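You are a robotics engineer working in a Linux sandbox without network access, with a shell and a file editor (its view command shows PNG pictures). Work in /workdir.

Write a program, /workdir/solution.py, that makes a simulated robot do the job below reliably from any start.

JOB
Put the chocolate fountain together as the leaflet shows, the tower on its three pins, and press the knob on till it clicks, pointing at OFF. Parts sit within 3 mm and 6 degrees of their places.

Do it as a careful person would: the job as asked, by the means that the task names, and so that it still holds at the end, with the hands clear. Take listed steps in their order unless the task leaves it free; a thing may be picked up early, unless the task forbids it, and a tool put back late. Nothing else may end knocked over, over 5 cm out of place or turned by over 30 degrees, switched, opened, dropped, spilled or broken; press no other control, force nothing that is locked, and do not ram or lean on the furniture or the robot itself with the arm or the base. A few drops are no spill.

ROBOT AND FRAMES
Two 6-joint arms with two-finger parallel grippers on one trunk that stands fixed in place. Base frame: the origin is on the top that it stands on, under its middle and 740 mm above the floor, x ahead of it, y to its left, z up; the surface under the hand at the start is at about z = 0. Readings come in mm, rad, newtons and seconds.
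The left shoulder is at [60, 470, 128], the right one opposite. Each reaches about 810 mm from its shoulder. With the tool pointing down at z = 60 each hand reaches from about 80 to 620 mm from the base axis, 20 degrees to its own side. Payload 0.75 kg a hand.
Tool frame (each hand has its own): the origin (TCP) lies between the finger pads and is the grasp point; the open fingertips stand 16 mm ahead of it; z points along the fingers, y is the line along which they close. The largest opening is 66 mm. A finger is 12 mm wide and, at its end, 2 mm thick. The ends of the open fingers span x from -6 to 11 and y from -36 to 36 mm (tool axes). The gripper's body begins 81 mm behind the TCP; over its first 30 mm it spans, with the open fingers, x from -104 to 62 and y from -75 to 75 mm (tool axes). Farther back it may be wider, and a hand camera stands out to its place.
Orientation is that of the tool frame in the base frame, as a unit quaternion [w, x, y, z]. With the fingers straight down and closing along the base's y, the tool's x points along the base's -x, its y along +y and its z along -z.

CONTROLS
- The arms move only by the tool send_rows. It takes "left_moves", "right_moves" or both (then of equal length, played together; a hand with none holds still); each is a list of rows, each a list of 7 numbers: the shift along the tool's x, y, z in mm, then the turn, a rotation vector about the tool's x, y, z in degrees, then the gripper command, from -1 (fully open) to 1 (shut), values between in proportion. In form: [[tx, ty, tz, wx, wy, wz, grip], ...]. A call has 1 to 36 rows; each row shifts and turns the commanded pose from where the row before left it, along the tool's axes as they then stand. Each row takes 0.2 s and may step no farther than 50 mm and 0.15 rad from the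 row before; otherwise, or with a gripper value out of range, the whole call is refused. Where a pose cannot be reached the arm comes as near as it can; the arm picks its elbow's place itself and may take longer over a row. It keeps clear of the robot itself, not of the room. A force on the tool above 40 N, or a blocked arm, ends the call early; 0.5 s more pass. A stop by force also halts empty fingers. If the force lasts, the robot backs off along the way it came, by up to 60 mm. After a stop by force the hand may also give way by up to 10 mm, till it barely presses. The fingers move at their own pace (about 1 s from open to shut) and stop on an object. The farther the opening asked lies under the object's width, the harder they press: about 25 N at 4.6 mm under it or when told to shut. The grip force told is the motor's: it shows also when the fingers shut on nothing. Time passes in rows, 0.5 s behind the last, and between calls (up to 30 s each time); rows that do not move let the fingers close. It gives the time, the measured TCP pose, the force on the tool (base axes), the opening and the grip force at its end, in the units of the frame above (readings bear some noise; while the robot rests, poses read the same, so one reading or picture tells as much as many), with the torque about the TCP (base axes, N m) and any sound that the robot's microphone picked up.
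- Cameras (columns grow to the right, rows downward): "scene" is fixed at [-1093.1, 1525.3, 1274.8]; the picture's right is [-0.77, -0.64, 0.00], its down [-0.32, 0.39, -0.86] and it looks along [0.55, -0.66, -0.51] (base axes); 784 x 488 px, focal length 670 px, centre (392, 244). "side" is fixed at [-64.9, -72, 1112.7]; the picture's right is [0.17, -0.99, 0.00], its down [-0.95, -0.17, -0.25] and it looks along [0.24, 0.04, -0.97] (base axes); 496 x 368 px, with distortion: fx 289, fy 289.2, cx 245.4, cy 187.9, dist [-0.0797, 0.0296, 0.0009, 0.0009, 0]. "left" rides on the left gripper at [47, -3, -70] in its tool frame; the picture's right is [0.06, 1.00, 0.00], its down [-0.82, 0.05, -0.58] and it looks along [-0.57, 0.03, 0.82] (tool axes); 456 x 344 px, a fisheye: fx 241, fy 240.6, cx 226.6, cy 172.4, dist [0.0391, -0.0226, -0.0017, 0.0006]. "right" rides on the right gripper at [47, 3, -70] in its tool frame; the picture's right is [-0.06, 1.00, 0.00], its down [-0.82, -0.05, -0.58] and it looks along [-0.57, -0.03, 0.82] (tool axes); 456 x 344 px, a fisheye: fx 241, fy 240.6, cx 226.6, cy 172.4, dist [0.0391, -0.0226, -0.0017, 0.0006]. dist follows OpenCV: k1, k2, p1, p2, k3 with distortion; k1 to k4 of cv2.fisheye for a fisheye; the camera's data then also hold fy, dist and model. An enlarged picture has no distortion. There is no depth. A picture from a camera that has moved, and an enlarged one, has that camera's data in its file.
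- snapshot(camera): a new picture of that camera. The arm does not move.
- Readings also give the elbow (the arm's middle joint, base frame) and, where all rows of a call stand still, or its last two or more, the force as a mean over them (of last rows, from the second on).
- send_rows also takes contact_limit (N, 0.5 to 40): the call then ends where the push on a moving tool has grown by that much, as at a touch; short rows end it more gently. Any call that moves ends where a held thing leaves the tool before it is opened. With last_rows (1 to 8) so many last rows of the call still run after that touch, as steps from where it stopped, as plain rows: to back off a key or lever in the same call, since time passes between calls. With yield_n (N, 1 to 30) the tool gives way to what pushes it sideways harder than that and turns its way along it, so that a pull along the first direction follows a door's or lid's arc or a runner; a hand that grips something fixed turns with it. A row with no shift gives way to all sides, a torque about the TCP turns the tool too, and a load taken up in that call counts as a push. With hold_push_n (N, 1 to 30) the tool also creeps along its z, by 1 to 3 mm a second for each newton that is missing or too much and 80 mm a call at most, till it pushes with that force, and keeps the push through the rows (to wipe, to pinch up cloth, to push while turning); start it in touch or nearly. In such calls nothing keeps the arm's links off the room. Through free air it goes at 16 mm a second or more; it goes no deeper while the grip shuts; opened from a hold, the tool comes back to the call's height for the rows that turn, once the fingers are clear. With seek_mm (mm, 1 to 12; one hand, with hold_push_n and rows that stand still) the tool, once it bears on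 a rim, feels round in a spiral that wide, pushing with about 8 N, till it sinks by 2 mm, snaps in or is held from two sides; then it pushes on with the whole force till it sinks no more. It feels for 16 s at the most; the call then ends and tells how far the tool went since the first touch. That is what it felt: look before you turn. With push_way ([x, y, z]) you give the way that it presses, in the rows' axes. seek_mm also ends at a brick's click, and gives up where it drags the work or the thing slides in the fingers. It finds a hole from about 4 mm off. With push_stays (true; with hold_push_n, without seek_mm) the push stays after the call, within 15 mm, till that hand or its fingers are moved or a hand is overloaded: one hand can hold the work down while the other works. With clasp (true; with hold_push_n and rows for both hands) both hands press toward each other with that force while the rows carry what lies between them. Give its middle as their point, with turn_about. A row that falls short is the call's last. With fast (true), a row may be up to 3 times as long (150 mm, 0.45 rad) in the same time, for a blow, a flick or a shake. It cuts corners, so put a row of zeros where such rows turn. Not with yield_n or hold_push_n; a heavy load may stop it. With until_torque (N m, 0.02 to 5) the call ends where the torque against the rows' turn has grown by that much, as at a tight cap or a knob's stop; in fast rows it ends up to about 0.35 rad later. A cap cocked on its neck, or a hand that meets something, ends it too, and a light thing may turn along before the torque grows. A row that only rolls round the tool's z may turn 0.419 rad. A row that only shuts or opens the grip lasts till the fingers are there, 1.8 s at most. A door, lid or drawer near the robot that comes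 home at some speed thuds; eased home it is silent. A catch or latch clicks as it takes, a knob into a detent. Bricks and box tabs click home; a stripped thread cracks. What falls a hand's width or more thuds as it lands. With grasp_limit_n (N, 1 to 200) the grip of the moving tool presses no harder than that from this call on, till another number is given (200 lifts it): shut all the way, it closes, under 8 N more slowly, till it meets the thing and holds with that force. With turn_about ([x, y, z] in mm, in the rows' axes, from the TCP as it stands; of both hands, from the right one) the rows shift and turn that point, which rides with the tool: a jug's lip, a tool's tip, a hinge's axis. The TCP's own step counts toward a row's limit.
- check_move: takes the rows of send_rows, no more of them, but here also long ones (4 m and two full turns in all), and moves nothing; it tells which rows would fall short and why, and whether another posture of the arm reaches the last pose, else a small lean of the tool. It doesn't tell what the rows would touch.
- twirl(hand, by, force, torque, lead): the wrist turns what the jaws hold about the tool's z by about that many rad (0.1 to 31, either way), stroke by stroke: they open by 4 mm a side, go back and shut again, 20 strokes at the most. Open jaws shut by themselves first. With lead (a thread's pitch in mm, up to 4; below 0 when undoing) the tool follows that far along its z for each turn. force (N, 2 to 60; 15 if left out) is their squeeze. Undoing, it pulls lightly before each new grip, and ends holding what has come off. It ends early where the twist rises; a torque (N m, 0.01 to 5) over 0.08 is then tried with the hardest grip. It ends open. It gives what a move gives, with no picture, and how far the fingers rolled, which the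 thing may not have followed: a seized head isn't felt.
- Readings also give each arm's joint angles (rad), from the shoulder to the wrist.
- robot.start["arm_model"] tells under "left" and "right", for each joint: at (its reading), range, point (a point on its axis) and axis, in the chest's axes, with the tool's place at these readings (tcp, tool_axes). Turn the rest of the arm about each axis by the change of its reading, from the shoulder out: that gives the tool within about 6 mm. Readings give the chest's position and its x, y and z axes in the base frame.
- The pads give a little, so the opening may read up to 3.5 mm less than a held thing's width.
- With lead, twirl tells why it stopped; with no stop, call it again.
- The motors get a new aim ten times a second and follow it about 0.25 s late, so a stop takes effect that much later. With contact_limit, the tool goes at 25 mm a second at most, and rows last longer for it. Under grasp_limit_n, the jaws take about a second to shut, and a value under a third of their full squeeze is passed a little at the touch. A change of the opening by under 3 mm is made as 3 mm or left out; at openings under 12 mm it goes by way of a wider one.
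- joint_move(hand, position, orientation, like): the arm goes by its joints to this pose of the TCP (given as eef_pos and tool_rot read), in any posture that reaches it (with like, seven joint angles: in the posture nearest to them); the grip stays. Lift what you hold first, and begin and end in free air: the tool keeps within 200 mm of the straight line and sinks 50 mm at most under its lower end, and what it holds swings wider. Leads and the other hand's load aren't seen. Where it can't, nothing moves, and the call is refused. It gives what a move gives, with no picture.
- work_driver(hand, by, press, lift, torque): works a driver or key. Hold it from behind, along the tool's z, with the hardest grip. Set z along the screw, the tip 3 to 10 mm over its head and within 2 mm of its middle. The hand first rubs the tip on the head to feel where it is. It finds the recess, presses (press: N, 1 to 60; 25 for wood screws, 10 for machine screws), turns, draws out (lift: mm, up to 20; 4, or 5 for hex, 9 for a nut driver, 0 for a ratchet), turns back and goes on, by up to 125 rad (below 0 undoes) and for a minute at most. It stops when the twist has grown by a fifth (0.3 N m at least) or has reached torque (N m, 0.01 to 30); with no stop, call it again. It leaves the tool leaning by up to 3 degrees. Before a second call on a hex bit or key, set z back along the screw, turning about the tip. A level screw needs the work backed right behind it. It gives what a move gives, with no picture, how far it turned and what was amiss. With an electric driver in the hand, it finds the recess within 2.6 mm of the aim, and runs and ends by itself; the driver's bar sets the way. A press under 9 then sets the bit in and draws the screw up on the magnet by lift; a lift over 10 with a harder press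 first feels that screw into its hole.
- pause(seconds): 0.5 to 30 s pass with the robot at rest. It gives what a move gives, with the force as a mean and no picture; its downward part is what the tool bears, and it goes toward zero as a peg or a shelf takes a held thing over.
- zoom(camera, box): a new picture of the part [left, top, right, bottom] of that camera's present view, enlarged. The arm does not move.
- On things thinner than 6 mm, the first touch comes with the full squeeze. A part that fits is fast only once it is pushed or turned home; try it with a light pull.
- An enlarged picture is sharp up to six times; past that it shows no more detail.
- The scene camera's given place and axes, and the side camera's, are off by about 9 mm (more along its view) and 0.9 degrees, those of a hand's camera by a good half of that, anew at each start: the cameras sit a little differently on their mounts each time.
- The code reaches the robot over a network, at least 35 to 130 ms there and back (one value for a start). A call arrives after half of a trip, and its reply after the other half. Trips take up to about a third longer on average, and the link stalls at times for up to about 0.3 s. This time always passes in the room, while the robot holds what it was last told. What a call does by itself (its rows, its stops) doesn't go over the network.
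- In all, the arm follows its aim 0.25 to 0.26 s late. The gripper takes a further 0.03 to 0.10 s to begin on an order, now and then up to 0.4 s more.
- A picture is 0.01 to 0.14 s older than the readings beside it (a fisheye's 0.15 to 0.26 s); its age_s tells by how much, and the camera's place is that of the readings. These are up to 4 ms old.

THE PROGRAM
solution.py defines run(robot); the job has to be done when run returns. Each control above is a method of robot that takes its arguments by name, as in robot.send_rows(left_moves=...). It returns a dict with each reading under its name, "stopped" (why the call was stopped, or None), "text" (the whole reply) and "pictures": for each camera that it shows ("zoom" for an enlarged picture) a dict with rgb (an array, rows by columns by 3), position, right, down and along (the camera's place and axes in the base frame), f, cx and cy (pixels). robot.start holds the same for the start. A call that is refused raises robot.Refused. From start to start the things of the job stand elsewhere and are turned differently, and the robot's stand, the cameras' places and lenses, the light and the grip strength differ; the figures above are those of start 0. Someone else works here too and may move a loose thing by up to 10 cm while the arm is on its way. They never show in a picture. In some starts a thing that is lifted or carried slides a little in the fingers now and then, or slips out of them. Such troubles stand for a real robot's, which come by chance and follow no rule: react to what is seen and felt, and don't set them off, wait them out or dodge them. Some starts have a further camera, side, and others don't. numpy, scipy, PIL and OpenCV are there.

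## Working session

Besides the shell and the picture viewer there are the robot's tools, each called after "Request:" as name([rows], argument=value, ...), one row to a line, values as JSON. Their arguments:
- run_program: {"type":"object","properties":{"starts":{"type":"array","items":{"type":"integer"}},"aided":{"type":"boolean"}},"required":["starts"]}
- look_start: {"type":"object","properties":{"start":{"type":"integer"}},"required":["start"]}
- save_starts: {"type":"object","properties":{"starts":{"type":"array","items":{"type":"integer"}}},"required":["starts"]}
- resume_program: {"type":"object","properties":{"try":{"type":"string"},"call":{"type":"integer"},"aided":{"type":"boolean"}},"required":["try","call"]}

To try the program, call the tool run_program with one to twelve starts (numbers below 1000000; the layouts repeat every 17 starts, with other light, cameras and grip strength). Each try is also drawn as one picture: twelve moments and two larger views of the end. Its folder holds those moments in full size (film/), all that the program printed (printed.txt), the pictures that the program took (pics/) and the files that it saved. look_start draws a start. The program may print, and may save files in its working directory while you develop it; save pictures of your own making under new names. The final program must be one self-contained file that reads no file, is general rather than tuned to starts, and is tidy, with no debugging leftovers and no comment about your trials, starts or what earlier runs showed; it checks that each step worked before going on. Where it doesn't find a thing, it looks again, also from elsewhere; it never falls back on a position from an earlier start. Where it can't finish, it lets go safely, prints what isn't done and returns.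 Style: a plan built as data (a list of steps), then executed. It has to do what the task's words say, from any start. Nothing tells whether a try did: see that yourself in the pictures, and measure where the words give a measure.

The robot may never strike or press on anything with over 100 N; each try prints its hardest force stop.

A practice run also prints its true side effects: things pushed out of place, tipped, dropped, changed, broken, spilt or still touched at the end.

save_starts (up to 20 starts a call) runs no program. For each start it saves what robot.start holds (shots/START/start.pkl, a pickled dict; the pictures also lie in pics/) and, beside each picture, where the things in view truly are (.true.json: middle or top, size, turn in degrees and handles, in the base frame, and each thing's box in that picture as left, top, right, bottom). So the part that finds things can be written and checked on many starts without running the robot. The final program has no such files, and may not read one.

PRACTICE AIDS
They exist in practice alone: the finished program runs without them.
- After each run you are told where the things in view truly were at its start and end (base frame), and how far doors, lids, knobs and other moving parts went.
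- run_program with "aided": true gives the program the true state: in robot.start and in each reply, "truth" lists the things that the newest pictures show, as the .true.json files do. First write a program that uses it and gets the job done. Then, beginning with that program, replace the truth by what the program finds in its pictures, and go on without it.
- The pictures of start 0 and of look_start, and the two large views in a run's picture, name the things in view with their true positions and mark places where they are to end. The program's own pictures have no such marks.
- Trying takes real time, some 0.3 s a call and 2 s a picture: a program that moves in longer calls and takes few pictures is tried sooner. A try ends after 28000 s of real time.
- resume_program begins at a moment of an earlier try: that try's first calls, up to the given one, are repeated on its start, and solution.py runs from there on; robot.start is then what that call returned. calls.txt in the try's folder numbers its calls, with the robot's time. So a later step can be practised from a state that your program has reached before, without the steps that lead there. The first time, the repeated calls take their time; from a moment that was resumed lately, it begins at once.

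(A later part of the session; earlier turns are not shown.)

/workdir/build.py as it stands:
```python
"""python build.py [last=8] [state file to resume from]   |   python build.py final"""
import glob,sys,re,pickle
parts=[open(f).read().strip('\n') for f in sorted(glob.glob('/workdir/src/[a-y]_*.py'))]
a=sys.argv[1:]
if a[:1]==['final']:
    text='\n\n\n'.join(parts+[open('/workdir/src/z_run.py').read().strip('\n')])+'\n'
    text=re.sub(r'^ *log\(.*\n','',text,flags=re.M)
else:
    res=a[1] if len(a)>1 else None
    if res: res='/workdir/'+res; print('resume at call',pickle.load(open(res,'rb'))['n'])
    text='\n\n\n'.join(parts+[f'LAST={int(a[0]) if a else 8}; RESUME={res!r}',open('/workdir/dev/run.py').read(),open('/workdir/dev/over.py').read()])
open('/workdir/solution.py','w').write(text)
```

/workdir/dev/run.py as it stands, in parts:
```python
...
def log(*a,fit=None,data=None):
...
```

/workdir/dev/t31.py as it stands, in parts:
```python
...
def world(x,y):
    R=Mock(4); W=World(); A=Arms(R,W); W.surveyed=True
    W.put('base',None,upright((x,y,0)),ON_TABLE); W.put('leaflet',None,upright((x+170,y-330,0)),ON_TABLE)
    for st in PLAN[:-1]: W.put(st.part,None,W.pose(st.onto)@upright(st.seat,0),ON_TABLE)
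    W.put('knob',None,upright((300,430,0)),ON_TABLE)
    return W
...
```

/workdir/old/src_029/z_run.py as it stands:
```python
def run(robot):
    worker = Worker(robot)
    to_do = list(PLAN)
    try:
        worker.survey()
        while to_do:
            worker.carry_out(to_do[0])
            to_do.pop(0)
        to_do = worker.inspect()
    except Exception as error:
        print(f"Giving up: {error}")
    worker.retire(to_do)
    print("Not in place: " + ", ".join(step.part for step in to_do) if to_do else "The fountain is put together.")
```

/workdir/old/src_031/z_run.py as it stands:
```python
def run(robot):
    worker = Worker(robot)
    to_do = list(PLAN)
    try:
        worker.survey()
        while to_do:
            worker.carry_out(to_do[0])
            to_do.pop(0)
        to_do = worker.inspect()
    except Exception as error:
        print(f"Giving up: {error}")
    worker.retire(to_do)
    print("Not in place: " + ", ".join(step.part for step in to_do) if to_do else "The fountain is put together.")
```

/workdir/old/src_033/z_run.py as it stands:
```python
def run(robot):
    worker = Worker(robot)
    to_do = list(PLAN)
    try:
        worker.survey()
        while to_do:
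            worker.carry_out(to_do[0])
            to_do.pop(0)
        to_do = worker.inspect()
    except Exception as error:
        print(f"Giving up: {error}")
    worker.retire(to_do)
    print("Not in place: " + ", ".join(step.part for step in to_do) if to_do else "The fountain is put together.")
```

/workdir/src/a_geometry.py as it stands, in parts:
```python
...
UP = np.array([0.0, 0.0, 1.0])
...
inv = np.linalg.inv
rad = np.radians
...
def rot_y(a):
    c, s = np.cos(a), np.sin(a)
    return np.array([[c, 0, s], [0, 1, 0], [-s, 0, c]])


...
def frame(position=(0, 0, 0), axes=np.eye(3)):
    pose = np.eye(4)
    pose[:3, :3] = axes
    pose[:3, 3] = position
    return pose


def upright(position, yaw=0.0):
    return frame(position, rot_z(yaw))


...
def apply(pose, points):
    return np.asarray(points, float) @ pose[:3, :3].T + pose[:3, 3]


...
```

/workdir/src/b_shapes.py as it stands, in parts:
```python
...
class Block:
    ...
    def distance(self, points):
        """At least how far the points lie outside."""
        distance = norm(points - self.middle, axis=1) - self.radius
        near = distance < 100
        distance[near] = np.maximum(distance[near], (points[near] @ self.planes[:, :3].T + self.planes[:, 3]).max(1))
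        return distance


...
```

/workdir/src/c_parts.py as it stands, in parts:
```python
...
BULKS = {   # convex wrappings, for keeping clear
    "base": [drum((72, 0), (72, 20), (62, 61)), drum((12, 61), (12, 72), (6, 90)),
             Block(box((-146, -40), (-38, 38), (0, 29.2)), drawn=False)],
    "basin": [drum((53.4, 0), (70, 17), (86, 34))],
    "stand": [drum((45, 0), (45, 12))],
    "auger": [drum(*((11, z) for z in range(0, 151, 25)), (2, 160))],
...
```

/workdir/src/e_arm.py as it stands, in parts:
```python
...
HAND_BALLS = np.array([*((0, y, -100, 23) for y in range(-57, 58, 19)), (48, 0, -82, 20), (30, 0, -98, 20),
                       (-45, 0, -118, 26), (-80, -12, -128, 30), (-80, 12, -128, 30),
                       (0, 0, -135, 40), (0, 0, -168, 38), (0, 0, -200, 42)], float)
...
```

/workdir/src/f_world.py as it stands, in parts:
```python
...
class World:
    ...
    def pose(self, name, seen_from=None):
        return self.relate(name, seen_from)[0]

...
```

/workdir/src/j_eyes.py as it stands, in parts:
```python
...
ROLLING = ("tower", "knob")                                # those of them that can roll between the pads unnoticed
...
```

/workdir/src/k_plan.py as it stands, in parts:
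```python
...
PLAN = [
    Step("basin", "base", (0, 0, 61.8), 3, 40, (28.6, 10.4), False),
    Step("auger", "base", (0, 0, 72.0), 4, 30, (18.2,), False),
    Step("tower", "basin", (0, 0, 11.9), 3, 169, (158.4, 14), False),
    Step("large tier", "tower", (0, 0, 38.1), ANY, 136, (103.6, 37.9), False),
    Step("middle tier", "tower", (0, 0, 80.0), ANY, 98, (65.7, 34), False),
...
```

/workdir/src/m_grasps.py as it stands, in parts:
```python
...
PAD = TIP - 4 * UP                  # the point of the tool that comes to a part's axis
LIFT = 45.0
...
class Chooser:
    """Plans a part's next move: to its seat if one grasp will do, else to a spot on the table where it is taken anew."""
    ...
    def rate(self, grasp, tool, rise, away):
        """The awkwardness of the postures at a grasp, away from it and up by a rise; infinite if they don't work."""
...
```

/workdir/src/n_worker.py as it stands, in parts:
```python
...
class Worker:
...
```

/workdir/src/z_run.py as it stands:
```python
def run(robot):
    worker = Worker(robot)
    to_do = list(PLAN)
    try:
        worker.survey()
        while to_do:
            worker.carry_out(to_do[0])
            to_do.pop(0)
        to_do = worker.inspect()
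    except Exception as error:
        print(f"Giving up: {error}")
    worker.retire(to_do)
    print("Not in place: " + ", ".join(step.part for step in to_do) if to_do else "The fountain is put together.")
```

```bash
cd /workdir; cat > dev/over.py <<'E'
_grip=Worker.grip; DONE=set()
def grip(self,name,grasp):
    if name in DONE: return _grip(self,name,grasp)
    DONE.add(name)
    rng=np.random.default_rng(int(abs(self.world.pose(name)[0,3])*1000))
    for _ in range(20):
        swing=rng.choice([-1,1])*rng.uniform(8,15); roll=rng.choice([-1,1])*rng.uniform(8,15)*(name in ROLLING); up=rng.uniform(-2,2)
        real=grasp._replace(pose=upright(up*UP,rad(roll))@grasp.pose@frame(PAD,rot_y(rad(swing)))@frame(-PAD))
        c=Chooser(self.world,[s for s in PLAN if s.part==name][0],None)
        if c.rate(real,self.world.pose(name)@real.pose,LIFT,hover)<np.inf and min((b.distance(apply(real.pose,HAND_BALLS[:,:3]))-HAND_BALLS[:,3]).min() for b in BULKS[name])>4: break
    else: return _grip(self,name,grasp)
    log('INJECT',name,swing,roll,up)
    _grip(self,name,real)
    self.grasp=grasp
    self.world.local[name]=inv(grasp.pose)@real.pose@self.world.local[name]
Worker.grip=grip
E
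python build.py
```

```text
(no output)
```

Request:
run_program(starts=[417,418,419,420])

```text
start 417: the program ran to its end; ended at 371 s after 169 calls; force stops 0; side effects: fountain tower is still touched; picture: runs/036_start417/film.png
truly, at the start (base frame, mm): fountain basin middle [277.0, 436.0, 17.0], turned -90.0 degrees; fountain auger middle [479.0, 297.0, 92.0], turned -91.0 degrees; fountain tower middle [617.0, 357.0, 83.0], turned -11.0 degrees; large fountain tier middle [160.0, -4.0, 19.0], turned 15.0 degrees; middle fountain tier middle [459.0, -1.0, 17.0], turned 11.0 degrees; small fountain tier middle [321.0, -219.0, 15.0], turned 133.0 degrees; fountain crown middle [494.0, -153.0, 14.0], turned 164.0 degrees; fountain knob middle [176.0, 237.0, 9.0], turned 101.0 degrees; fountain base middle [373.0, 150.0, 45.0], turned -90.0 degrees; auger stand middle [479.0, 297.0, 13.0], turned -91.0 degrees; leaflet middle [673.0, -138.0, 133.0], turned -93.0 degrees
truly, at the end (base frame, mm): fountain basin middle [411.0, 149.0, 79.0], turned -90.0 degrees; fountain auger middle [410.0, 150.0, 152.0], turned -85.0 degrees; fountain tower middle [322.0, 472.0, 323.0], turned -41.0 degrees; large fountain tier middle [160.0, -4.0, 19.0], turned 15.0 degrees; middle fountain tier middle [459.0, -1.0, 17.0], turned 11.0 degrees; small fountain tier middle [321.0, -219.0, 15.0], turned 133.0 degrees; fountain crown middle [494.0, -153.0, 14.0], turned 164.0 degrees; fountain knob middle [176.0, 237.0, 9.0], turned 101.0 degrees
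auger: the auger does not go down
tower: the left arm cannot reach along its line
tower: the left arm cannot reach along its line
tower: the left arm cannot reach along its line
tower: the left arm cannot reach along its line
tower: the left arm cannot reach along its line
tower: the left arm cannot reach along its line
tower: the left arm cannot reach along its line
tower: the left arm cannot reach along its line
<run_path>.Trouble: the tower does not come to its place
NOT DONE ['tower', 'large tier', 'middle tier', 'small tier', 'crown', 'knob']

start 418: the program ran to its end; ended at 809 s after 420 calls; force stops 0; side effects: none; picture: runs/036_start418/film.png
truly, at the start (base frame, mm): fountain basin middle [253.0, 362.0, 17.0], turned -90.0 degrees; fountain auger middle [427.0, 292.0, 92.0], turned -80.0 degrees; fountain tower middle [426.0, 461.0, 83.0], turned -135.0 degrees; large fountain tier middle [173.0, -22.0, 19.0], turned 25.0 degrees; middle fountain tier middle [478.0, 127.0, 17.0], turned -11.0 degrees; small fountain tier middle [152.0, -226.0, 15.0], turned -14.0 degrees; fountain crown middle [286.0, -219.0, 14.0], turned 146.0 degrees; fountain knob middle [124.0, 320.0, 9.0], turned 69.0 degrees; leaflet middle [572.0, -200.0, 133.0], turned -87.0 degrees; auger stand middle [427.0, 292.0, 13.0], turned -80.0 degrees; fountain base middle [273.0, 150.0, 45.0], turned -90.0 degrees
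truly, at the end (base frame, mm): fountain basin middle [311.0, 150.0, 79.0], turned -90.0 degrees; fountain auger middle [310.0, 150.0, 152.0], turned -88.0 degrees; fountain tower middle [311.0, 150.0, 157.0], turned 150.0 degrees; large fountain tier middle [310.0, 150.0, 131.0], turned 154.0 degrees; middle fountain tier middle [311.0, 150.0, 171.0], turned 32.0 degrees; small fountain tier middle [311.0, 150.0, 207.0], turned -84.0 degrees; fountain crown middle [311.0, 150.0, 242.0], turned 105.0 degrees; fountain knob middle [198.0, 150.0, 39.0], turned -90.0 degrees
large tier: the large tier does not go home

start 419: the program ran to its end; ended at 798 s after 397 calls; force stops 0; side effects: none; picture: runs/036_start419/film.png
truly, at the start (base frame, mm): fountain basin middle [353.0, 436.0, 17.0], turned 93.0 degrees; fountain auger middle [575.0, 174.0, 92.0], turned -65.0 degrees; fountain tower middle [532.0, 444.0, 83.0], turned 22.0 degrees; large fountain tier middle [298.0, -44.0, 19.0], turned -85.0 degrees; middle fountain tier middle [440.0, -4.0, 17.0], turned -169.0 degrees; small fountain tier middle [267.0, -209.0, 15.0], turned -152.0 degrees; fountain crown middle [472.0, -125.0, 14.0], turned -167.0 degrees; fountain knob middle [213.0, 264.0, 9.0], turned -136.0 degrees; fountain base middle [373.0, 150.0, 45.0], turned -90.0 degrees; auger stand middle [575.0, 174.0, 13.0], turned -65.0 degrees; leaflet middle [632.0, -205.0, 133.0], turned -87.0 degrees
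truly, at the end (base frame, mm): fountain basin middle [410.0, 149.0, 79.0], turned 30.0 degrees; fountain auger middle [410.0, 150.0, 152.0], turned -90.0 degrees; fountain tower middle [411.0, 149.0, 157.0], turned 29.0 degrees; large fountain tier middle [411.0, 149.0, 131.0], turned -55.0 degrees; middle fountain tier middle [411.0, 149.0, 171.0], turned 131.0 degrees; small fountain tier middle [411.0, 149.0, 207.0], turned -132.0 degrees; fountain crown middle [411.0, 149.0, 242.0], turned -167.0 degrees; fountain knob middle [298.0, 150.0, 39.0], turned -90.0 degrees

start 420: the program ran to its end; ended at 1260 s after 627 calls; force stops 1, the hardest at 42 N; side effects: none; picture: runs/036_start420/film.png
truly, at the start (base frame, mm): fountain basin middle [342.0, 450.0, 17.0], turned -80.0 degrees; fountain auger middle [579.0, 237.0, 92.0], turned -78.0 degrees; fountain tower middle [612.0, 362.0, 83.0], turned 176.0 degrees; large fountain tier middle [239.0, -43.0, 19.0], turned -104.0 degrees; middle fountain tier middle [434.0, -86.0, 17.0], turned -75.0 degrees; small fountain tier middle [229.0, -203.0, 15.0], turned -80.0 degrees; fountain crown middle [346.0, -212.0, 14.0], turned 162.0 degrees; fountain knob middle [174.0, 216.0, 9.0], turned -64.0 degrees; fountain base middle [373.0, 150.0, 45.0], turned -90.0 degrees; auger stand middle [579.0, 237.0, 13.0], turned -78.0 degrees; leaflet middle [651.0, -144.0, 133.0], turned -89.0 degrees
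truly, at the end (base frame, mm): fountain basin middle [410.0, 150.0, 79.0], turned -90.0 degrees; fountain auger middle [410.0, 150.0, 152.0], turned 180.0 degrees; fountain tower middle [410.0, 150.0, 157.0], turned 150.0 degrees; large fountain tier middle [410.0, 151.0, 131.0], turned 95.0 degrees; middle fountain tier middle [410.0, 150.0, 171.0], turned -65.0 degrees; small fountain tier middle [410.0, 150.0, 207.0], turned -40.0 degrees; fountain crown middle [409.0, 150.0, 242.0], turned 172.0 degrees; fountain knob middle [298.0, 150.0, 39.0], turned -89.0 degrees
auger: the auger does not go down
auger: the auger does not go home
auger: the auger does not go down
auger: the auger does not go down
large tier: the left arm stopped short: stopped in row 28 (left hand): the force on the tool passed its limit at 42 N (the readings are from after the stop); the commanded pose is now the measured one
```

```bash
cd /workdir; grep -vE "^[0-9]+ \. " runs/036_start417/log.txt | sed -n '/INJECT auger/,$p' | cut -c1-170 | head -70
```

```text
70 INJECT auger -8.39 0.00 -1.93
79 gap auger 20.10 21.00
81 SLID auger 0.41 0.77 1.29 [-16.56   9.61   2.22   4.28   7.88  -0.79]
84 measure base left False 0.00 0 0.00 [ 0.  0.  0.  0. -0.  0.] #36
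85 look True [ 0.09  1.07 30.39 -0.13 -0.55 -0.43] 20.10
90 at gate [-0.15 -1.32 21.04 -0.17 -0.03 -0.15]
93 measure base left False 0.00 0 0.00 [-0.  0.  0.  0.  0. -0.] #40
94 look True [ 1.75 -2.41 18.03 -0.34 -0.16  0.04] 20.10
95 REPLY send_rows {'the left tool went since the first touch': [0.6, -0.3, -2.0]}
96 SLID auger 0.46 0.73 3.92 [-5.84  4.93  1.38  2.32  2.84 -0.56]
96 measure base left False 0.00 0 0.00 [ 0. -0.  0. -0. -0.  0.] #44
97 look True [ 0.89 -1.14 17.27  0.55  0.71 -1.16] 20.10
100 measure base left False 0.00 0 0.00 [ 0. -0.  0. -0. -0.  0.] #48
101 look True [-0.   -1.2  21.21  0.01  0.12 -0.26] 20.10
102 at gate [ 0.18 -0.45 21.14 -0.01  0.13  0.23]
105 SLID auger 0.61 0.72 1.13 [-4.13  2.02 -0.26  1.07  2.2  -0.32]
105 measure base left False 0.00 0 0.00 [ 0. -0.  0. -0.  0.  0.] #52
106 look True [ 0.26 -1.76 17.96 -0.13  0.83 -0.55] 20.10
107 REPLY send_rows {'the left tool went since the first touch': [0.6, 1.0, -3.1]}
108 SLID auger 0.58 0.71 5.92 [-4.01  2.79  1.72  1.39  1.94  0.22]
108 measure base left False 0.00 0 0.00 [ 0.  0.  0.  0. -0.  0.] #56
109 look True [ 0.23  0.3  16.66  0.31  1.28  0.06] 20.10
110 TROUBLE the auger does not go down
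113 move auger left 0.07 base [ 0.  0. 72.] [ 0.49 -0.3  -0.82]
114 measure base left False 0.00 0 0.00 [-0.  0.  0.  0.  0. -0.] #61
115 look True [-0.66  0.66 29.55  0.28  1.44 -0.04] 20.10
120 at gate [ 0.43 -0.64 21.28 -0.02 -0.1   0.05]
123 SLID auger 0.57 0.73 0.81 [-4.7   2.24 -0.23  1.19  2.33  1.12]
123 measure base left False 0.00 0 0.00 [ 0.  0.  0.  0. -0.  0.] #65
124 look True [ 0.17  0.07 16.93  0.5   0.98  0.06] 20.10
125 REPLY send_rows {'stopped': 'stopped in row 8 (left hand): it sank and bears again, or is held from two sides; the commanded pose is now the measured one', 'the left 
126 measure base left False 0.00 0 0.00 [ 0.  0.  0. -0. -0. -0.] #69
127 look True [ 0.09  0.19 10.8   0.34  0.4   0.89] 20.10
131 measure base left False 0.00 0 0.00 [ 0. -0.  0.  0. -0. -0.] #73
132 look True [ 0.75 -0.47 -0.04 -0.3   0.02  0.05] 20.10
135 measure base left False 0.00 0 0.00 [ 0.  0.  0.  0. -0. -0.] #77
136 look True [ 0.29 -0.09 -0.24 -0.36  0.26 -0.49] 42.90
136 RESULT auger [ 0.26 -0.08 -0.12] 0.30 0.31
136 STATE 2 t 288.40 cpu 21.72
140 turn tower left [0.   0.   0.19 0.25 0.25 0.21 0.81 0.82 0.82 0.64 0.82 0.  ] 32 0.82 79.22 #81
140 move tower left 0.73 basin [ 0.   0.  11.9] [ 0.44  0.24 -0.87]
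140 INJECT tower 8.62 8.48 -1.78
148 gap tower 30.00 30.70
150 SLID tower 0.46 0.81 5.44 [ 14.74 -17.53   3.06  -6.74  -5.32   1.26]
154 SLID tower 0.64 0.80 3.54 [ 1.96 -2.65 -3.68 -0.96 -0.8  -3.59]
154 measure basin left False 0.54 13 0.10 [-0.48 -0.05 -0.09 -0.01  0.04 -0.  ] #88
155 roll tower left [0.23 0.8  0.79 0.75 0.   0.   0.24] 13 0.50 -3.27 #89
157 roll tower right [0. 0. 0. 0. 0. 0. 0.] 0 -0.00 0.00
157 look True [ -1.02   2.42 158.82  -0.97  -1.02  -5.39] 29.70
157 TROUBLE the left arm cannot reach along its line
158 TROUBLE the left arm cannot reach along its line
159 TROUBLE the left arm cannot reach along its line
160 TROUBLE the left arm cannot reach along its line
161 TROUBLE the left arm cannot reach along its line
162 TROUBLE the left arm cannot reach along its line
163 TROUBLE the left arm cannot reach along its line
164 TROUBLE the left arm cannot reach along its line
164 Traceback (most recent call last):
  File "solution.py", line 2005, in run
    todo=PLAN[k:]; DEV['part']=PLAN[k].part; dump(w,k); w.carry_out(PLAN[k]); log('RESULT',PLAN[k].part,*w.off_seat(PLAN[k]))
                                                        ~~~~~~~~~~~^^^^^^^^^
  File "solution.py", line 1914, in carry_out
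    raise Trouble(f"the {step.part} does not come to its place")
<run_path>.Trouble: the tower does not come to its place
```

```bash
cd /workdir; grep -vE "^[0-9]+ \. " runs/036_start420/log.txt | sed -n '/INJECT auger/,/RESULT large/p' | grep -v "roll tower" | cut -c1-150 | head -120
```

```text
69 INJECT auger -10.51 -0.00 -1.13
80 gap auger 19.90 21.00
82 SWINGS auger [0.48 0.47 0.48 0.68 0.36 0.38 0.4  0.74 0.7  0.74 0.38 0.31 0.43 0.36 0.4  0.31 0.28 0.68 0.34 0.25 0.35 0.31 0.41 0.32 0.42 0.73 0.2
85 measure base left False 0.00 0 0.00 [-0.  0. -0. -0.  0. -0.] #36
86 look True [-0.28 -0.16 30.97 -0.3  -0.07  0.51] 19.90
91 at gate [-1.61  0.35 20.13  0.03  0.16 -0.11]
94 SLID auger 0.62 0.75 4.28 [-3.26  2.73 -0.37  1.33  1.63  1.09]
94 measure base left False 0.00 0 0.00 [0. 0. 0. 0. 0. 0.] #40
95 look True [ 0.12 -0.22 17.52  0.66  0.62  1.1 ] 19.90
96 REPLY send_rows {'the left tool went since the first touch': [-0.1, -0.7, -1.2]}
97 SLID auger 0.67 0.75 4.03 [-2.72  2.47  0.68  1.23  1.5  -0.43]
97 measure base left False 0.00 0 0.00 [ 0.  0.  0.  0.  0. -0.] #44
98 look True [ 0.07 -0.   17.2   0.88  0.68  0.34] 19.90
101 measure base left False 0.00 0 0.00 [ 0. -0.  0.  0.  0. -0.] #48
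102 look True [ 0.67  0.01 23.48  0.   -0.03  0.42] 19.90
106 at gate [-0.21 -0.24 20.9  -0.04  0.07 -0.17]
109 SLID auger 0.59 0.73 3.27 [-4.63  2.45  0.11  1.24  2.21  0.91]
109 measure base left False 0.00 0 0.00 [0. 0. 0. 0. 0. 0.] #52
110 look True [ 0.31 -0.03 17.22  0.61  0.99  0.61] 19.90
111 REPLY send_rows {'the left tool went since the first touch': [-0.2, 0.4, -1.2]}
112 SLID auger 0.61 0.75 4.33 [-3.96  2.66  1.07  1.26  1.85  0.76]
112 measure base left False 0.00 0 0.00 [-0.  0.  0. -0.  0. -0.] #56
113 look True [ 0.3  -0.08 17.31  0.37  1.09  2.48] 19.90
114 TROUBLE the auger does not go down
117 move auger left 0.09 base [ 0.  0. 72.] [ 0.54 -0.26 -0.8 ]
118 measure base left False 0.00 0 0.00 [ 0.  0.  0. -0. -0.  0.] #61
119 look True [ 0.14  0.03 30.94  0.4   1.2   2.54] 19.90
124 at gate [-0.96  0.75 21.49  0.22  0.17 -0.07]
127 SLID auger 0.65 0.75 1.56 [-3.66  1.43 -0.04  0.72  1.73  0.82]
127 measure base left False 0.00 0 0.00 [ 0.  0.  0.  0.  0. -0.] #65
128 look True [ 0.24  0.11 17.2   0.15  0.54  0.28] 19.90
129 REPLY send_rows {'the left tool went since the first touch': [-1.5, 1.6, -1.2]}
130 SLID auger 0.75 0.80 2.54 [-2.59  1.78  1.05  0.9   1.22  1.32]
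130 measure base left False 0.00 0 0.00 [ 0.  0.  0. -0.  0. -0.] #69
131 look True [ 0.05 -0.29 17.47 -0.49  0.18  1.62] 19.90
134 measure base left False 0.00 0 0.00 [-0.  0. -0.  0. -0.  0.] #73
135 look True [-0.96 -0.24 21.47 -0.05  0.05 -0.02] 19.90
139 at gate [ 0.42  0.04 21.37 -0.04 -0.11 -0.13]
142 SLID auger 0.67 0.72 0.79 [-3.45  1.72 -0.07  0.88  1.69  0.59]
142 measure base left False 0.00 0 0.00 [ 0.  0. -0.  0. -0.  0.] #77
143 look True [ 0.25  0.17 17.15  0.24  0.6   0.03] 19.90
144 REPLY send_rows {'stopped': 'stopped in row 8 (left hand): it sank and bears again, or is held from two sides; the commanded pose is now the measu
145 SLID auger 0.70 0.76 0.84 [-2.15  0.96  0.09  0.57  1.25  0.68]
145 measure base left False 0.00 0 0.00 [ 0. -0.  0. -0. -0.  0.] #81
146 look True [-0.06 -0.19  8.02  0.82  2.57 -1.04] 19.90
150 SLID auger 0.68 0.75 1.89 [-3.31  1.74 -0.09  0.91  1.7   1.37]
150 measure base left False 0.00 0 0.00 [ 0.  0.  0. -0. -0.  0.] #85
151 look True [-0.04 -0.45  6.23  0.09  0.26 -0.05] 19.90
153 measure base left False 0.00 0 0.00 [ 0.  0.  0. -0. -0.  0.] #89
154 look True [-0.19 -0.28  5.57  0.04  0.28  0.16] 19.90
154 TROUBLE the auger does not go home
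157 move auger left 20.34 None [365. 405.   0.] [ 0.61 -0.35 -0.71]
161 look True [-0.36  2.24 44.11  0.57  0.17  0.69] 19.90
163 look True [-0.41  0.8   0.7   0.22  0.01  0.38] 19.90
166 look True [ 0.4   0.26 -0.32  0.27  0.35  2.91] 42.80
169 turn auger left [0.48 0.49 0.49 0.48 0.48 0.5  0.52 0.52 0.52 0.47 0.48 0.47 0.47 0.47 0.49 0.48 0.49 0.47 0.47 0.45 0.18 0.46 0.44 0.46 0.5  0.48
169 move auger left 0.09 base [ 0.  0. 72.] [ 0.31 -0.15 -0.94]
177 gap auger 20.10 21.00
182 measure base left False 0.38 15 0.10 [-0.19  0.41  0.02  0.01  0.    0.  ] #103
183 look True [-1.88  0.47 28.28 -0.22  0.3   1.05] 20.10
188 at gate [-0.45 -0.42 20.58  0.03  0.02 -0.18]
191 SLID auger 0.65 0.73 3.93 [-2.51 -1.41 -1.   -0.86  1.34  0.64]
191 measure base left False 0.48 13 0.40 [-0.02  0.75 -0.1   0.   -0.01  0.  ] #107
192 look True [-0.58  0.49 16.94 -0.04  0.44  1.45] 20.10
193 REPLY send_rows {'the left tool went since the first touch': [-0.3, 1.2, -1.6]}
194 SLID auger 0.66 0.71 4.79 [-2.04 -1.64  0.79 -1.05  1.3   0.5 ]
194 measure base left False 0.43 12 0.10 [-0.25 -0.32  0.05 -0.   -0.   -0.  ] #111
195 look True [-0.81  0.4  16.9  -0.05  0.21  2.28] 19.90
198 measure base left False 0.44 12 0.00 [ 0.08  0.12 -0.01  0.   -0.    0.  ] #115
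199 look True [ 0.07 -0.89 22.99 -0.17  0.02  1.08] 19.90
201 at gate [-0.03 -0.16 22.02 -0.08 -0.07  0.05]
204 SLID auger 0.53 0.70 0.84 [-3.66 -2.4  -0.52 -1.25  1.87  0.5 ]
204 measure base left False 0.52 9 0.00 [-0.01  0.02 -0.01  0.   -0.    0.  ] #119
205 look True [ 0.17  0.18 17.24 -0.23  0.93  1.72] 19.90
206 REPLY send_rows {'the left tool went since the first touch': [-0.2, 1.1, -1.5]}
207 SLID auger 0.62 0.70 5.45 [-2.95 -1.45  0.86 -0.68  1.45  0.55]
207 measure base left False 0.00 0 0.00 [ 0. -0.  0. -0.  0. -0.] #123
208 look True [-0.49  0.54 16.88  0.03  0.87  4.  ] 19.90
209 TROUBLE the auger does not go down
212 move auger left 0.03 base [ 0.  0. 72.] [ 0.26 -0.34 -0.9 ]
214 measure base left False 0.00 0 0.00 [-0.  0.  0. -0.  0. -0.] #128
215 look True [-0.73  0.49 30.18  0.02  0.95  5.29] 19.90
220 at gate [-0.21  0.52 21.48  0.06 -0.    0.16]
223 SLID auger 0.58 0.67 3.51 [-4.74 -3.39  0.62 -1.78  2.49  0.89]
223 measure base left False 0.00 0 0.00 [-0.  0. -0.  0.  0. -0.] #132
224 look True [ 1.41  0.54 17.95 -0.27  0.27  1.37] 19.90
225 REPLY send_rows {'the left tool went since the first touch': [0.5, -0.7, -2.1]}
226 SLID auger 0.60 0.67 5.16 [-3.49 -1.8   1.31 -0.71  1.53  2.2 ]
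226 measure base left False 0.00 0 0.00 [-0.  0. -0. -0.  0. -0.] #136
227 look True [-0.12  0.59 17.02 -0.37  1.24  3.13] 19.90
230 measure base left False 0.00 0 0.00 [-0.  0.  0.  0.  0.  0.] #140
231 look True [-1.4  -0.24 22.3  -0.05  0.28  2.1 ] 19.90
236 at gate [ 0.5  -0.49 21.74 -0.16 -0.08  0.07]
239 SLID auger 0.48 0.68 0.59 [-6.26 -2.94  0.19 -1.27  2.89 -0.08]
239 measure base left False 0.00 0 0.00 [ 0.  0.  0.  0. -0.  0.] #144
240 look True [-0.38  0.49 16.93 -0.31  1.37  0.72] 19.90
241 REPLY send_rows {'the left tool went since the first touch': [0.1, -0.8, -1.4]}
242 SLID auger 0.51 0.64 5.01 [-3.86 -3.53  1.06 -1.68  1.97  1.05]
242 measure base left False 0.00 0 0.00 [ 0.  0.  0. -0. -0. -0.] #148
243 look True [-0.12  0.37 17.24 -0.38  1.67  1.93] 19.90
244 TROUBLE the auger does not go down
247 move auger left 20.21 None [365. 405.   0.] [ 0.25 -0.48 -0.84]
250 look True [ 1.09 -0.44 46.85  0.07 -0.32  0.34] 19.90
252 look True [-0.26 -0.28 -1.08  0.03  0.15  0.38] 19.90
255 look True [ 0.44 -0.1  -1.27 -0.17  0.11  2.39] 42.80
258 turn auger left [0.46 0.45 0.49 0.47 0.44 0.44 0.45 0.44 0.43 0.46 0.45 0.48 0.46 0.41 0.42 0.43 0.43 0.43 0.41 0.4  0.44 0.45 0.42 0.46 0.45 0.43
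258 move auger left 0.12 base [ 0.  0. 72.] [ 0.33  0.   -0.94]
266 gap auger 19.90 21.00
271 measure base left False 0.37 17 0.50 [-0.13  0.91 -0.08  0.02  0.01  0.  ] #162
272 look True [-0.03  0.12 28.21 -0.2  -0.08 -0.49] 19.90
277 at gate [ 0.38 -0.37 20.74 -0.07  0.05  0.  ]
280 SLID auger 0.60 0.72 4.37 [-3.05 -2.75 -0.55 -1.43  1.66  0.18]
280 measure base left False 0.54 14 0.40 [-0.13  0.64 -0.13 -0.   -0.01  0.  ] #166
281 look True [-0.18  0.32 17.61 -0.48  0.44 -0.36] 19.90
282 REPLY send_rows {'stopped': 'stopped in row 8 (left hand): it sank and bears again, or is held from two sides; the commanded pose is now the measu
283 SLID auger 0.58 0.67 1.99 [-2.88 -2.77 -0.44 -1.48  1.72  0.7 ]
283 measure base left False 0.52 11 0.20 [-0.28  0.21 -0.04 -0.01 -0.01 -0.  ] #170
284 look True [-0.11  0.11 11.59 -1.16  0.56  0.13] 19.90
288 measure base left False 0.66 12 0.60 [-0.63 -0.57  0.11  0.01 -0.01 -0.  ] #174
289 look True [ 0.3   0.4   2.01  0.03 -0.21 -0.2 ] 19.90
```

```bash
cd /workdir; grep -vE "^[0-9]+ \. " runs/036_start420/log.txt | sed -n '/RESULT tower/,/RESULT large/p' | cut -c1-150 | head -40; echo; grep -vE "^[0-9]+ \. " runs/036_start418/log.txt | sed -n '/RESULT tower/,/RESULT large/p' | cut -c1-150 | head -40; grep -h "INJECT" runs/036_start4{18,19,20}/log.txt | tr '\n' ';'
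```

```text
351 RESULT tower [-0.31  0.55 -0.36] 0.39 0.33
351 STATE 3 t 703.20 cpu 44.68
351 move large tier left 1.37 tower [ 0.   0.  38.1] [-0.32 -0.56 -0.77]
351 INJECT large tier 14.66 -0.00 -1.65
360 gap large tier 48.80 51.00
362 SLID large tier 0.34 0.53 19.51 [ -5.39 -10.01   3.22  -3.31   2.66  -0.08]
365 measure tower left False 0.00 0 0.00 [ 0. -0.  0. -0.  0. -0.] #225
366 measure large tier right False 0.19 188 7.00 [-1.33 -0.45  3.13 -0.41 -0.22 -0.01] #227
366 look True [  1.17  -0.12 137.46  -0.43  -0.43   0.1 ] 48.60
368 measure tower left False 0.00 0 0.00 [ 0. -0. -0.  0.  0.  0.] #229
369 measure large tier right False 0.16 314 14.40 [-0.79 -3.48 -1.67 -1.07 -0.48 -0.03] #231
369 look True [  0.29   0.09 107.19   0.37  -0.41  -0.15] 48.60
369 at gate [  0.29   0.09 107.19   0.37  -0.41  -0.15]
371 SLID large tier 0.48 0.60 0.34 [ 1.24  2.48  0.08 -6.12  3.05 -0.32]
372 measure large tier right False 0.70 268 26.50 [ 0.05 -0.18  0.43 -2.99  1.11 -0.07] #235
372 look True [  1.2    3.48 100.44  -6.06   2.85  -0.42] 48.60
374 SLID large tier 0.28 0.32 11.92 [-3.   -6.37  6.63  4.07 -2.1   0.12]
374 SWINGS large tier [0.48 0.34 0.52 0.46 0.79 0.55 0.78 0.33 0.27 0.29 0.38 0.38 0.33 0.77 0.77 0.32 0.26 0.3  0.28 0.28 0.36 0.3  0.55 0.36 0.55 0.
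374 measure tower left False 0.38 67 4.60 [ 0.8  -0.5   1.6   0.11  0.13 -0.  ] #237
375 measure tower right True 0.48 142 13.90 [ 1.54 -0.85  0.17  0.41  0.45 -0.03] #238
375 look True [ -7.34 -20.58  94.54 -36.67  16.85   0.39] 48.60
376 REPLY send_rows {'stopped': 'stopped in row 28 (left hand): the force on the tool passed its limit at 42 N (the readings are from after the stop);
376 TROUBLE the left arm stopped short: stopped in row 28 (left hand): the force on the tool passed its limit at 42 N (the readings are from after the
380 SLID large tier 0.40 0.44 4.25 [ 0.87  1.76  1.15  6.22 -3.23 -0.01]
380 SWINGS large tier [0.48 0.44 0.43 0.44 0.55 0.45 0.38 0.42 0.42 0.43 0.37 0.43 0.37 0.32 0.35 0.34 0.44 0.43 0.42 0.39 0.4  0.38 0.38 0.39 0.39 0.
380 move large tier left 6.41 None [400. 475.   0.] [ 0.06  0.06 -1.  ]
385 SLID large tier 0.77 0.79 36.97 [ 1.51  1.    0.53 -2.69  2.67  0.99]
385 look True [ 3.48  0.26 43.92 -3.16  2.34  1.16] 48.60
387 look True [-3.69 -0.3  -0.15 -0.06  0.22  0.21] 48.60
390 look True [-2.83 -0.24 -0.59 -0.1   0.01  0.22] 65.60
390 move large tier left 1.31 tower [ 0.   0.  38.1] [ 0.22 -0.6  -0.77]
402 gap large tier 48.60 51.00
408 measure tower left False 0.00 0 0.00 [ 0.  0.  0.  0.  0. -0.] #249
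409 look True [ -0.17  -0.92 132.34  -0.71  -0.1   -0.15] 48.60
411 measure tower left False 0.00 0 0.00 [-0.  0.  0. -0. -0. -0.] #253
412 look True [ -0.87  -0.52 107.16  -0.27   0.03  -0.15] 48.60
417 at gate [  1.21  -0.2  104.98  -0.04  -0.31  -0.05]
419 measure tower left False 0.50 19 0.00 [ 0.05  0.04 -0.    0.01  0.02  0.  ] #257
420 look True [ 0.74  0.18 97.45 -0.15 -0.14 -0.15] 48.60
423 look True [ 0.   -0.46 42.12 -0.25 -0.01 -0.02] 48.60

154 RESULT tower [0.27 0.16 0.14] 0.34 0.02
154 STATE 3 t 287.70 cpu 25.37
154 move large tier left 1.88 tower [ 0.   0.  38.1] [-0.54 -0.2  -0.82]
154 INJECT large tier 12.42 -0.00 -1.13
165 gap large tier 49.90 51.00
167 SLID large tier 0.43 0.65 30.95 [-7.13 -2.66  2.25 -2.73  9.06 -0.02]
171 SLID large tier 0.64 0.75 0.66 [ 0.46  0.18  0.24 -1.64  2.94 -0.04]
171 measure tower left False 0.00 0 0.00 [ 0.  0.  0. -0. -0. -0.] #97
172 look True [  0.67  -0.04 137.06  -1.55   2.68  -0.05] 49.90
174 measure tower left False 0.65 16 0.20 [ 0.16  0.21 -0.21 -0.06  0.05 -0.  ] #101
175 look True [ -0.85  -0.73 108.24   0.01   0.08   0.02] 49.90
176 at gate [  0.1    0.07 105.94   0.21  -0.02   0.01]
179 look True [ 0.03 -0.33 99.84 -0.08 -0.02  0.15] 49.90
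182 look True [ 0.8  -0.24 42.41 -0.01  0.01 -0.06] 49.90
186 at gate [ 0.33  0.15 40.9  -0.02 -0.01 -0.13]
189 look True [-0.15  0.48 34.66  0.1   0.15 -0.14] 49.90
192 SLID large tier 0.70 0.75 4.42 [ 0.99  0.53 -0.53  0.97 -2.06  0.01]
193 look True [-0.67 -0.87  9.24 -0.47 -0.03  0.43] 49.90
196 look True [-0.47 -0.79  9.32 -0.52 -0.06  0.41] 49.90
196 TROUBLE the large tier does not go home
199 move large tier left 6.50 None [540. 475.   0.] [ 0.08 -0.39 -0.92]
203 look True [ 0.69  1.35 43.49  0.36  0.01 -0.21] 49.90
205 look True [-0.83 -0.26  0.84  0.01  0.3   0.12] 49.90
208 look True [-1.37 -0.88 -0.02 -0.4   0.18  0.12] 66.00
208 move large tier left 1.28 tower [ 0.   0.  38.1] [ 0.23 -0.6  -0.77]
219 gap large tier 49.90 51.00
225 measure tower left False 0.00 0 0.00 [ 0. -0.  0. -0.  0. -0.] #133
226 look True [  1.08   0.05 136.2    0.1   -0.05  -0.14] 49.90
228 measure tower left False 0.00 0 0.00 [-0.  0.  0.  0.  0. -0.] #137
229 look True [  0.13   1.14 108.19   0.07   0.05  -0.26] 49.90
234 at gate [  0.54   0.31 106.83   0.06  -0.11  -0.02]
236 measure tower left False 0.71 18 0.00 [ 0.05 -0.02  0.1  -0.    0.02  0.  ] #141
237 look True [ 1.02  0.27 99.07  0.13 -0.42 -0.29] 49.90
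240 look True [ 0.67  1.01 43.02 -0.01 -0.03 -0.4 ] 49.90
242 at gate [ 0.1   0.03 40.51  0.17 -0.04 -0.17]
245 look True [-0.49  0.26 34.44  0.25 -0.05  0.2 ] 49.90
248 look True [ 0.45  0.52  0.21  0.08 -0.05 -0.24] 49.90
252 look True [ 0.43  0.26 -0.3   0.02 -0.05 -0.23] 66.00
252 RESULT large tier [-0.49  0.1  -0.2 ] 0.04 0.00
27 INJECT basin -8.22 0.00 -0.36;67 INJECT auger -14.77 -0.00 -0.01;99 INJECT tower 10.83 11.86 -1.14;154 INJECT large tier 12.42 -0.00 -1.13;252 INJECT middle tier -14.67 -0.00 -1.78;299 INJECT small tier -12.78 0.00 0.94;335 INJECT crown -13.58 0.00 1.35;371 INJECT knob -12.34 9.49 -1.17;27 INJECT basin -12.53 -0.00 -1.29;72 INJECT auger 10.03 0.00 0.20;110 INJECT tower -11.27 8.63 0.87;165 INJECT large tier 9.52 -0.00 -1.83;210 INJECT middle tier -12.87 -0.00 1.81;262 INJECT small tier -13.24 0.00 -1.64;350 INJECT knob -8.42 -12.60 -0.69;27 INJECT basin -8.37 -0.00 -1.71;69 INJECT auger -10.51 -0.00 -1.13;300 INJECT tower -13.74 -9.05 0.15;351 INJECT large tier 14.66 -0.00 -1.65;437 INJECT middle tier -13.29 0.00 1.69;485 INJECT small tier -10.79 -0.00 -1.41;556 INJECT knob -12.51 11.37 1.97;
```

```bash
cd /workdir; for s in 445 479 462; do echo == $s; grep -vE "^[0-9]+ \. m" runs/035_start$s/log.txt | sed -n '/STATE 7/,$p' | grep -vE "roll|turn knob|measure base|inspect|calm" | cut -c1-130 | head -34; done
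```

```text
== 445
331 STATE 7 t 603.30 cpu 42.41
335 move knob left 18.94 None [505. 440.   0.] [-0.42 -0.07 -0.91]
344 gap knob 27.70 28.60
350 look True [-0.93 -1.55 41.35  0.18  0.82  0.19] 27.70
353 look True [ 0.45  0.09 -0.64  0.21  0.28 -0.26] 27.70
357 look True [-0.01 -0.01 -0.57 -0.4  -0.01  1.15] 40.70
357 move knob left 10.11 base [-112.1    0.    30.3] [ 0.02 -0.82 -0.57]
370 gap knob 27.50 28.60
381 look True [-9.01 44.37 31.28  0.22  0.07 -0.03] 27.50
386 look True [-1.44  0.1  16.17  0.43 -0.38 -0.22] 27.50
387 at gate [-0.25 -0.22 14.62  0.01  0.01 -0.08]
390 SLID knob 0.66 0.70 0.41 [ 0.16 -0.85 -0.15 -2.22 -0.44 -0.5 ]
393 look True [ -0.05  -0.95   4.94  -2.19  -0.57 -14.01] 27.50
393 TROUBLE the left arm cannot reach along its line
396 move knob left 16.40 None [540. 370.   0.] [ 0.16 -0.81 -0.57]
403 look True [ 0.3   1.77 39.09  0.65  0.12 -0.16] 27.50
406 look True [-1.03  0.03 -0.05  0.21  0.6  -0.5 ] 27.50
410 look True [-0.51 -0.02 -0.36 -0.8   0.29 13.35] 33.60
410 move knob left 10.25 base [-112.1    0.    30.3] [ 0.37  0.74 -0.56]
421 gap knob 27.50 28.60
432 look True [-9.38 44.95 30.46  0.33  0.08  0.43] 27.50
437 look True [-1.2  -1.17 15.69  0.46 -0.66 -0.13] 27.50
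442 at gate [ 0.12  0.67 14.19  0.25 -0.07 -0.17]
448 look True [ 0.29 -0.5   7.58 -0.43  0.4   0.8 ] 27.30
453 look True [ 0.65 -0.95  0.75 -0.01 -0.35 -0.18] 27.30
454 REPLY send_rows {'heard': 'snap'}
460 look True [-0.21 -0.07 -0.9   1.24 -0.23 -0.88] 33.40
460 RESULT knob [-0.11 -0.29 -0.71] 0.71 0.73
460 STATE 8 t 848.30 cpu 61.00
463 measure auger left False 0.00 0 0.00 [ 0.  0.  0.  0.  0. -0.] #301
== 479
314 STATE 7 t 583.90 cpu 42.98
318 move knob left 18.85 None [505. 440.   0.] [-0.42 -0.07 -0.91]
326 gap knob 28.10 28.60
332 look True [-1.79 -1.14 41.03 -0.06  0.71 -0.41] 28.10
335 look True [ 0.03  0.07 -1.04  0.03  0.6   0.4 ] 28.10
339 look True [ 0.06 -0.25 -0.65  0.16 -0.4  -0.02] 41.00
339 move knob left 9.81 base [-112.1    0.    30.3] [ 0.   -0.82 -0.57]
350 gap knob 27.70 28.60
357 SLID knob 0.65 0.69 4.57 [-0.03  0.9  -0.04  0.14 -0.04 -3.31]
360 look True [-8.43 45.15 32.34  0.09 -0.19 -4.15] 27.40
360 TROUBLE the left arm cannot reach along its line
363 move knob left 16.27 None [540. 370.   0.] [ 0.15 -0.79 -0.6 ]
369 look True [ 1.18  0.55 42.86  0.22 -0.02  0.21] 27.40
372 look True [ 0.72  0.13 -0.13  0.13 -0.09  0.26] 27.40
376 look True [ 0.76 -0.9  -0.8  -0.54  0.65 -0.91] 33.10
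376 move knob left 10.11 base [-112.1    0.    30.3] [ 0.43  0.7  -0.57]
386 gap knob 27.70 28.60
396 look True [-8.99 45.13 31.64  0.19 -0.15 -1.83] 27.70
401 look True [ 0.41  0.88 14.8   0.5   0.09  1.08] 27.70
406 at gate [ 0.41 -0.25 14.64 -0.02  0.06 -0.02]
412 look True [ 0.57 -0.1   5.46  0.74  0.08 -0.41] 27.40
417 look True [-0.11 -0.48  0.92  0.71  0.14  0.02] 27.40
418 REPLY send_rows {'heard': 'snap'}
424 look True [-0.18  0.18 -0.46  1.17 -0.04 -0.76] 33.50
424 RESULT knob [-0.11 -0.03 -0.36] 0.59 0.62
424 STATE 8 t 812.90 cpu 60.81
427 measure auger left False 0.00 0 0.00 [-0.  0.  0. -0. -0. -0.] #293
== 462
320 STATE 7 t 592.50 cpu 42.53
324 move knob left 19.07 None [505. 440.   0.] [-0.42 -0.07 -0.91]
335 gap knob 27.80 28.60
341 look True [-1.09 -0.31 42.4   0.21  0.55  0.16] 27.80
344 look True [-0.74 -0.44 -0.6   0.19  0.34  0.21] 27.80
348 look True [-1.51 -0.78 -0.76  0.17 -0.02  0.55] 40.70
348 move knob left 9.97 base [-112.1    0.    30.3] [ 0.01 -0.82 -0.58]
358 gap knob 27.60 28.60
366 SLID knob 0.68 0.73 0.10 [-0.15  0.18  0.51 -1.96  0.07 -0.48]
369 look True [-8.63 44.33 32.   -2.1  -0.18  0.33] 27.60
374 look True [-1.17  2.11 14.76  1.12  0.5  -1.  ] 27.60
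375 at gate [ 0.13 -0.3  13.62  0.16 -0.18 -0.01]
381 look True [-0.4  -0.34  4.87  0.09  0.07  0.8 ] 27.60
386 look True [-0.18 -0.52  0.58  0.    0.14 -0.51] 27.60
387 REPLY send_rows {'heard': 'snap'}
393 look True [-0.07 -0.12 -0.71  1.14 -0.02 -1.77] 33.40
393 RESULT knob [-0.01 -0.29 -0.56] 0.62 1.66
393 STATE 8 t 730.90 cpu 53.37
396 measure auger left False 0.00 0 0.00 [-0.  0. -0.  0.  0.  0.] #278
```

```bash
cd /workdir; awk '$1>=386 && $1<=410' runs/035_start445/log.txt | grep -v "measure base" | cut -c1-160
```

```text
386 roll knob right [0.25 0.36 0.67 0.68 0.68 0.43 0.43] 22 0.68 0.25 #252
386 look True [-1.44  0.1  16.17  0.43 -0.38 -0.22] 27.50
387 at gate [-0.25 -0.22 14.62  0.01  0.01 -0.08]
390 SLID knob 0.66 0.70 0.41 [ 0.16 -0.85 -0.15 -2.22 -0.44 -0.5 ]
390 . measure knob left True 0.70 147 0.10 [ 0.16 -0.85 -0.15 -2.22 -0.44 -0.5 ] #253
391 roll knob left [0.94 0.92 0.96 0.89 0.83 0.87 0.9 ] 23 0.92 -9.89 #255
392 . measure knob right True 0.51 139 1.70 [-0.17  0.9   0.53  0.23 -0.09 -3.72] #257
393 roll knob right [0.   0.   0.   0.21 0.5  0.45 0.44] 12 0.23 14.39 #258
393 look True [ -0.05  -0.95   4.94  -2.19  -0.57 -14.01] 27.50
393 TROUBLE the left arm cannot reach along its line
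396 . calm knob 0.71 0.70 1.77 [ 0.5  -0.28  0.1   0.66 -0.28 -0.97]
396 . measure knob left True 0.71 264 1.80 [ 0.5  -0.25  0.11  0.58 -0.28 -0.85] #259
396 move knob left 16.40 None [540. 370.   0.] [ 0.16 -0.81 -0.57]
402 . calm knob 0.65 0.65 1.07 [-0.39  0.19 -0.07  1.08  1.56 -0.53]
402 . measure knob left True 0.65 148 1.10 [-0.05 -0.18 -0.09  0.42  0.47 -0.23] #260
403 roll knob left [0.83 0.87 0.93 0.93 0.93 0.92 0.84] 23 0.93 0.00 #261
403 look True [ 0.3   1.77 39.09  0.65  0.12 -0.16] 27.50
405 . calm knob 0.67 0.65 0.86 [-0.96  1.13 -0.13  1.4   1.48 13.  ]
405 . measure knob left True 0.67 148 0.90 [-0.16  0.14 -0.18  0.36  0.49 -0.65] #262
406 roll knob left [0.83 0.87 0.93 0.92 0.   0.93 0.  ] 23 0.91 0.02 #263
406 look True [-1.03  0.03 -0.05  0.21  0.6  -0.5 ] 27.50
409 . measure knob left True 0.62 234 0.40 [ 0.67 -0.16 -0.4  -1.1  -0.44  0.56] #264
410 roll knob left [0.13 0.34 0.41 0.88 0.96 0.94 0.82] 21 0.90 12.51 #265
410 look True [-0.51 -0.02 -0.36 -0.8   0.29 13.35] 33.60
410 move knob left 10.25 base [-112.1    0.    30.3] [ 0.37  0.74 -0.56]
```

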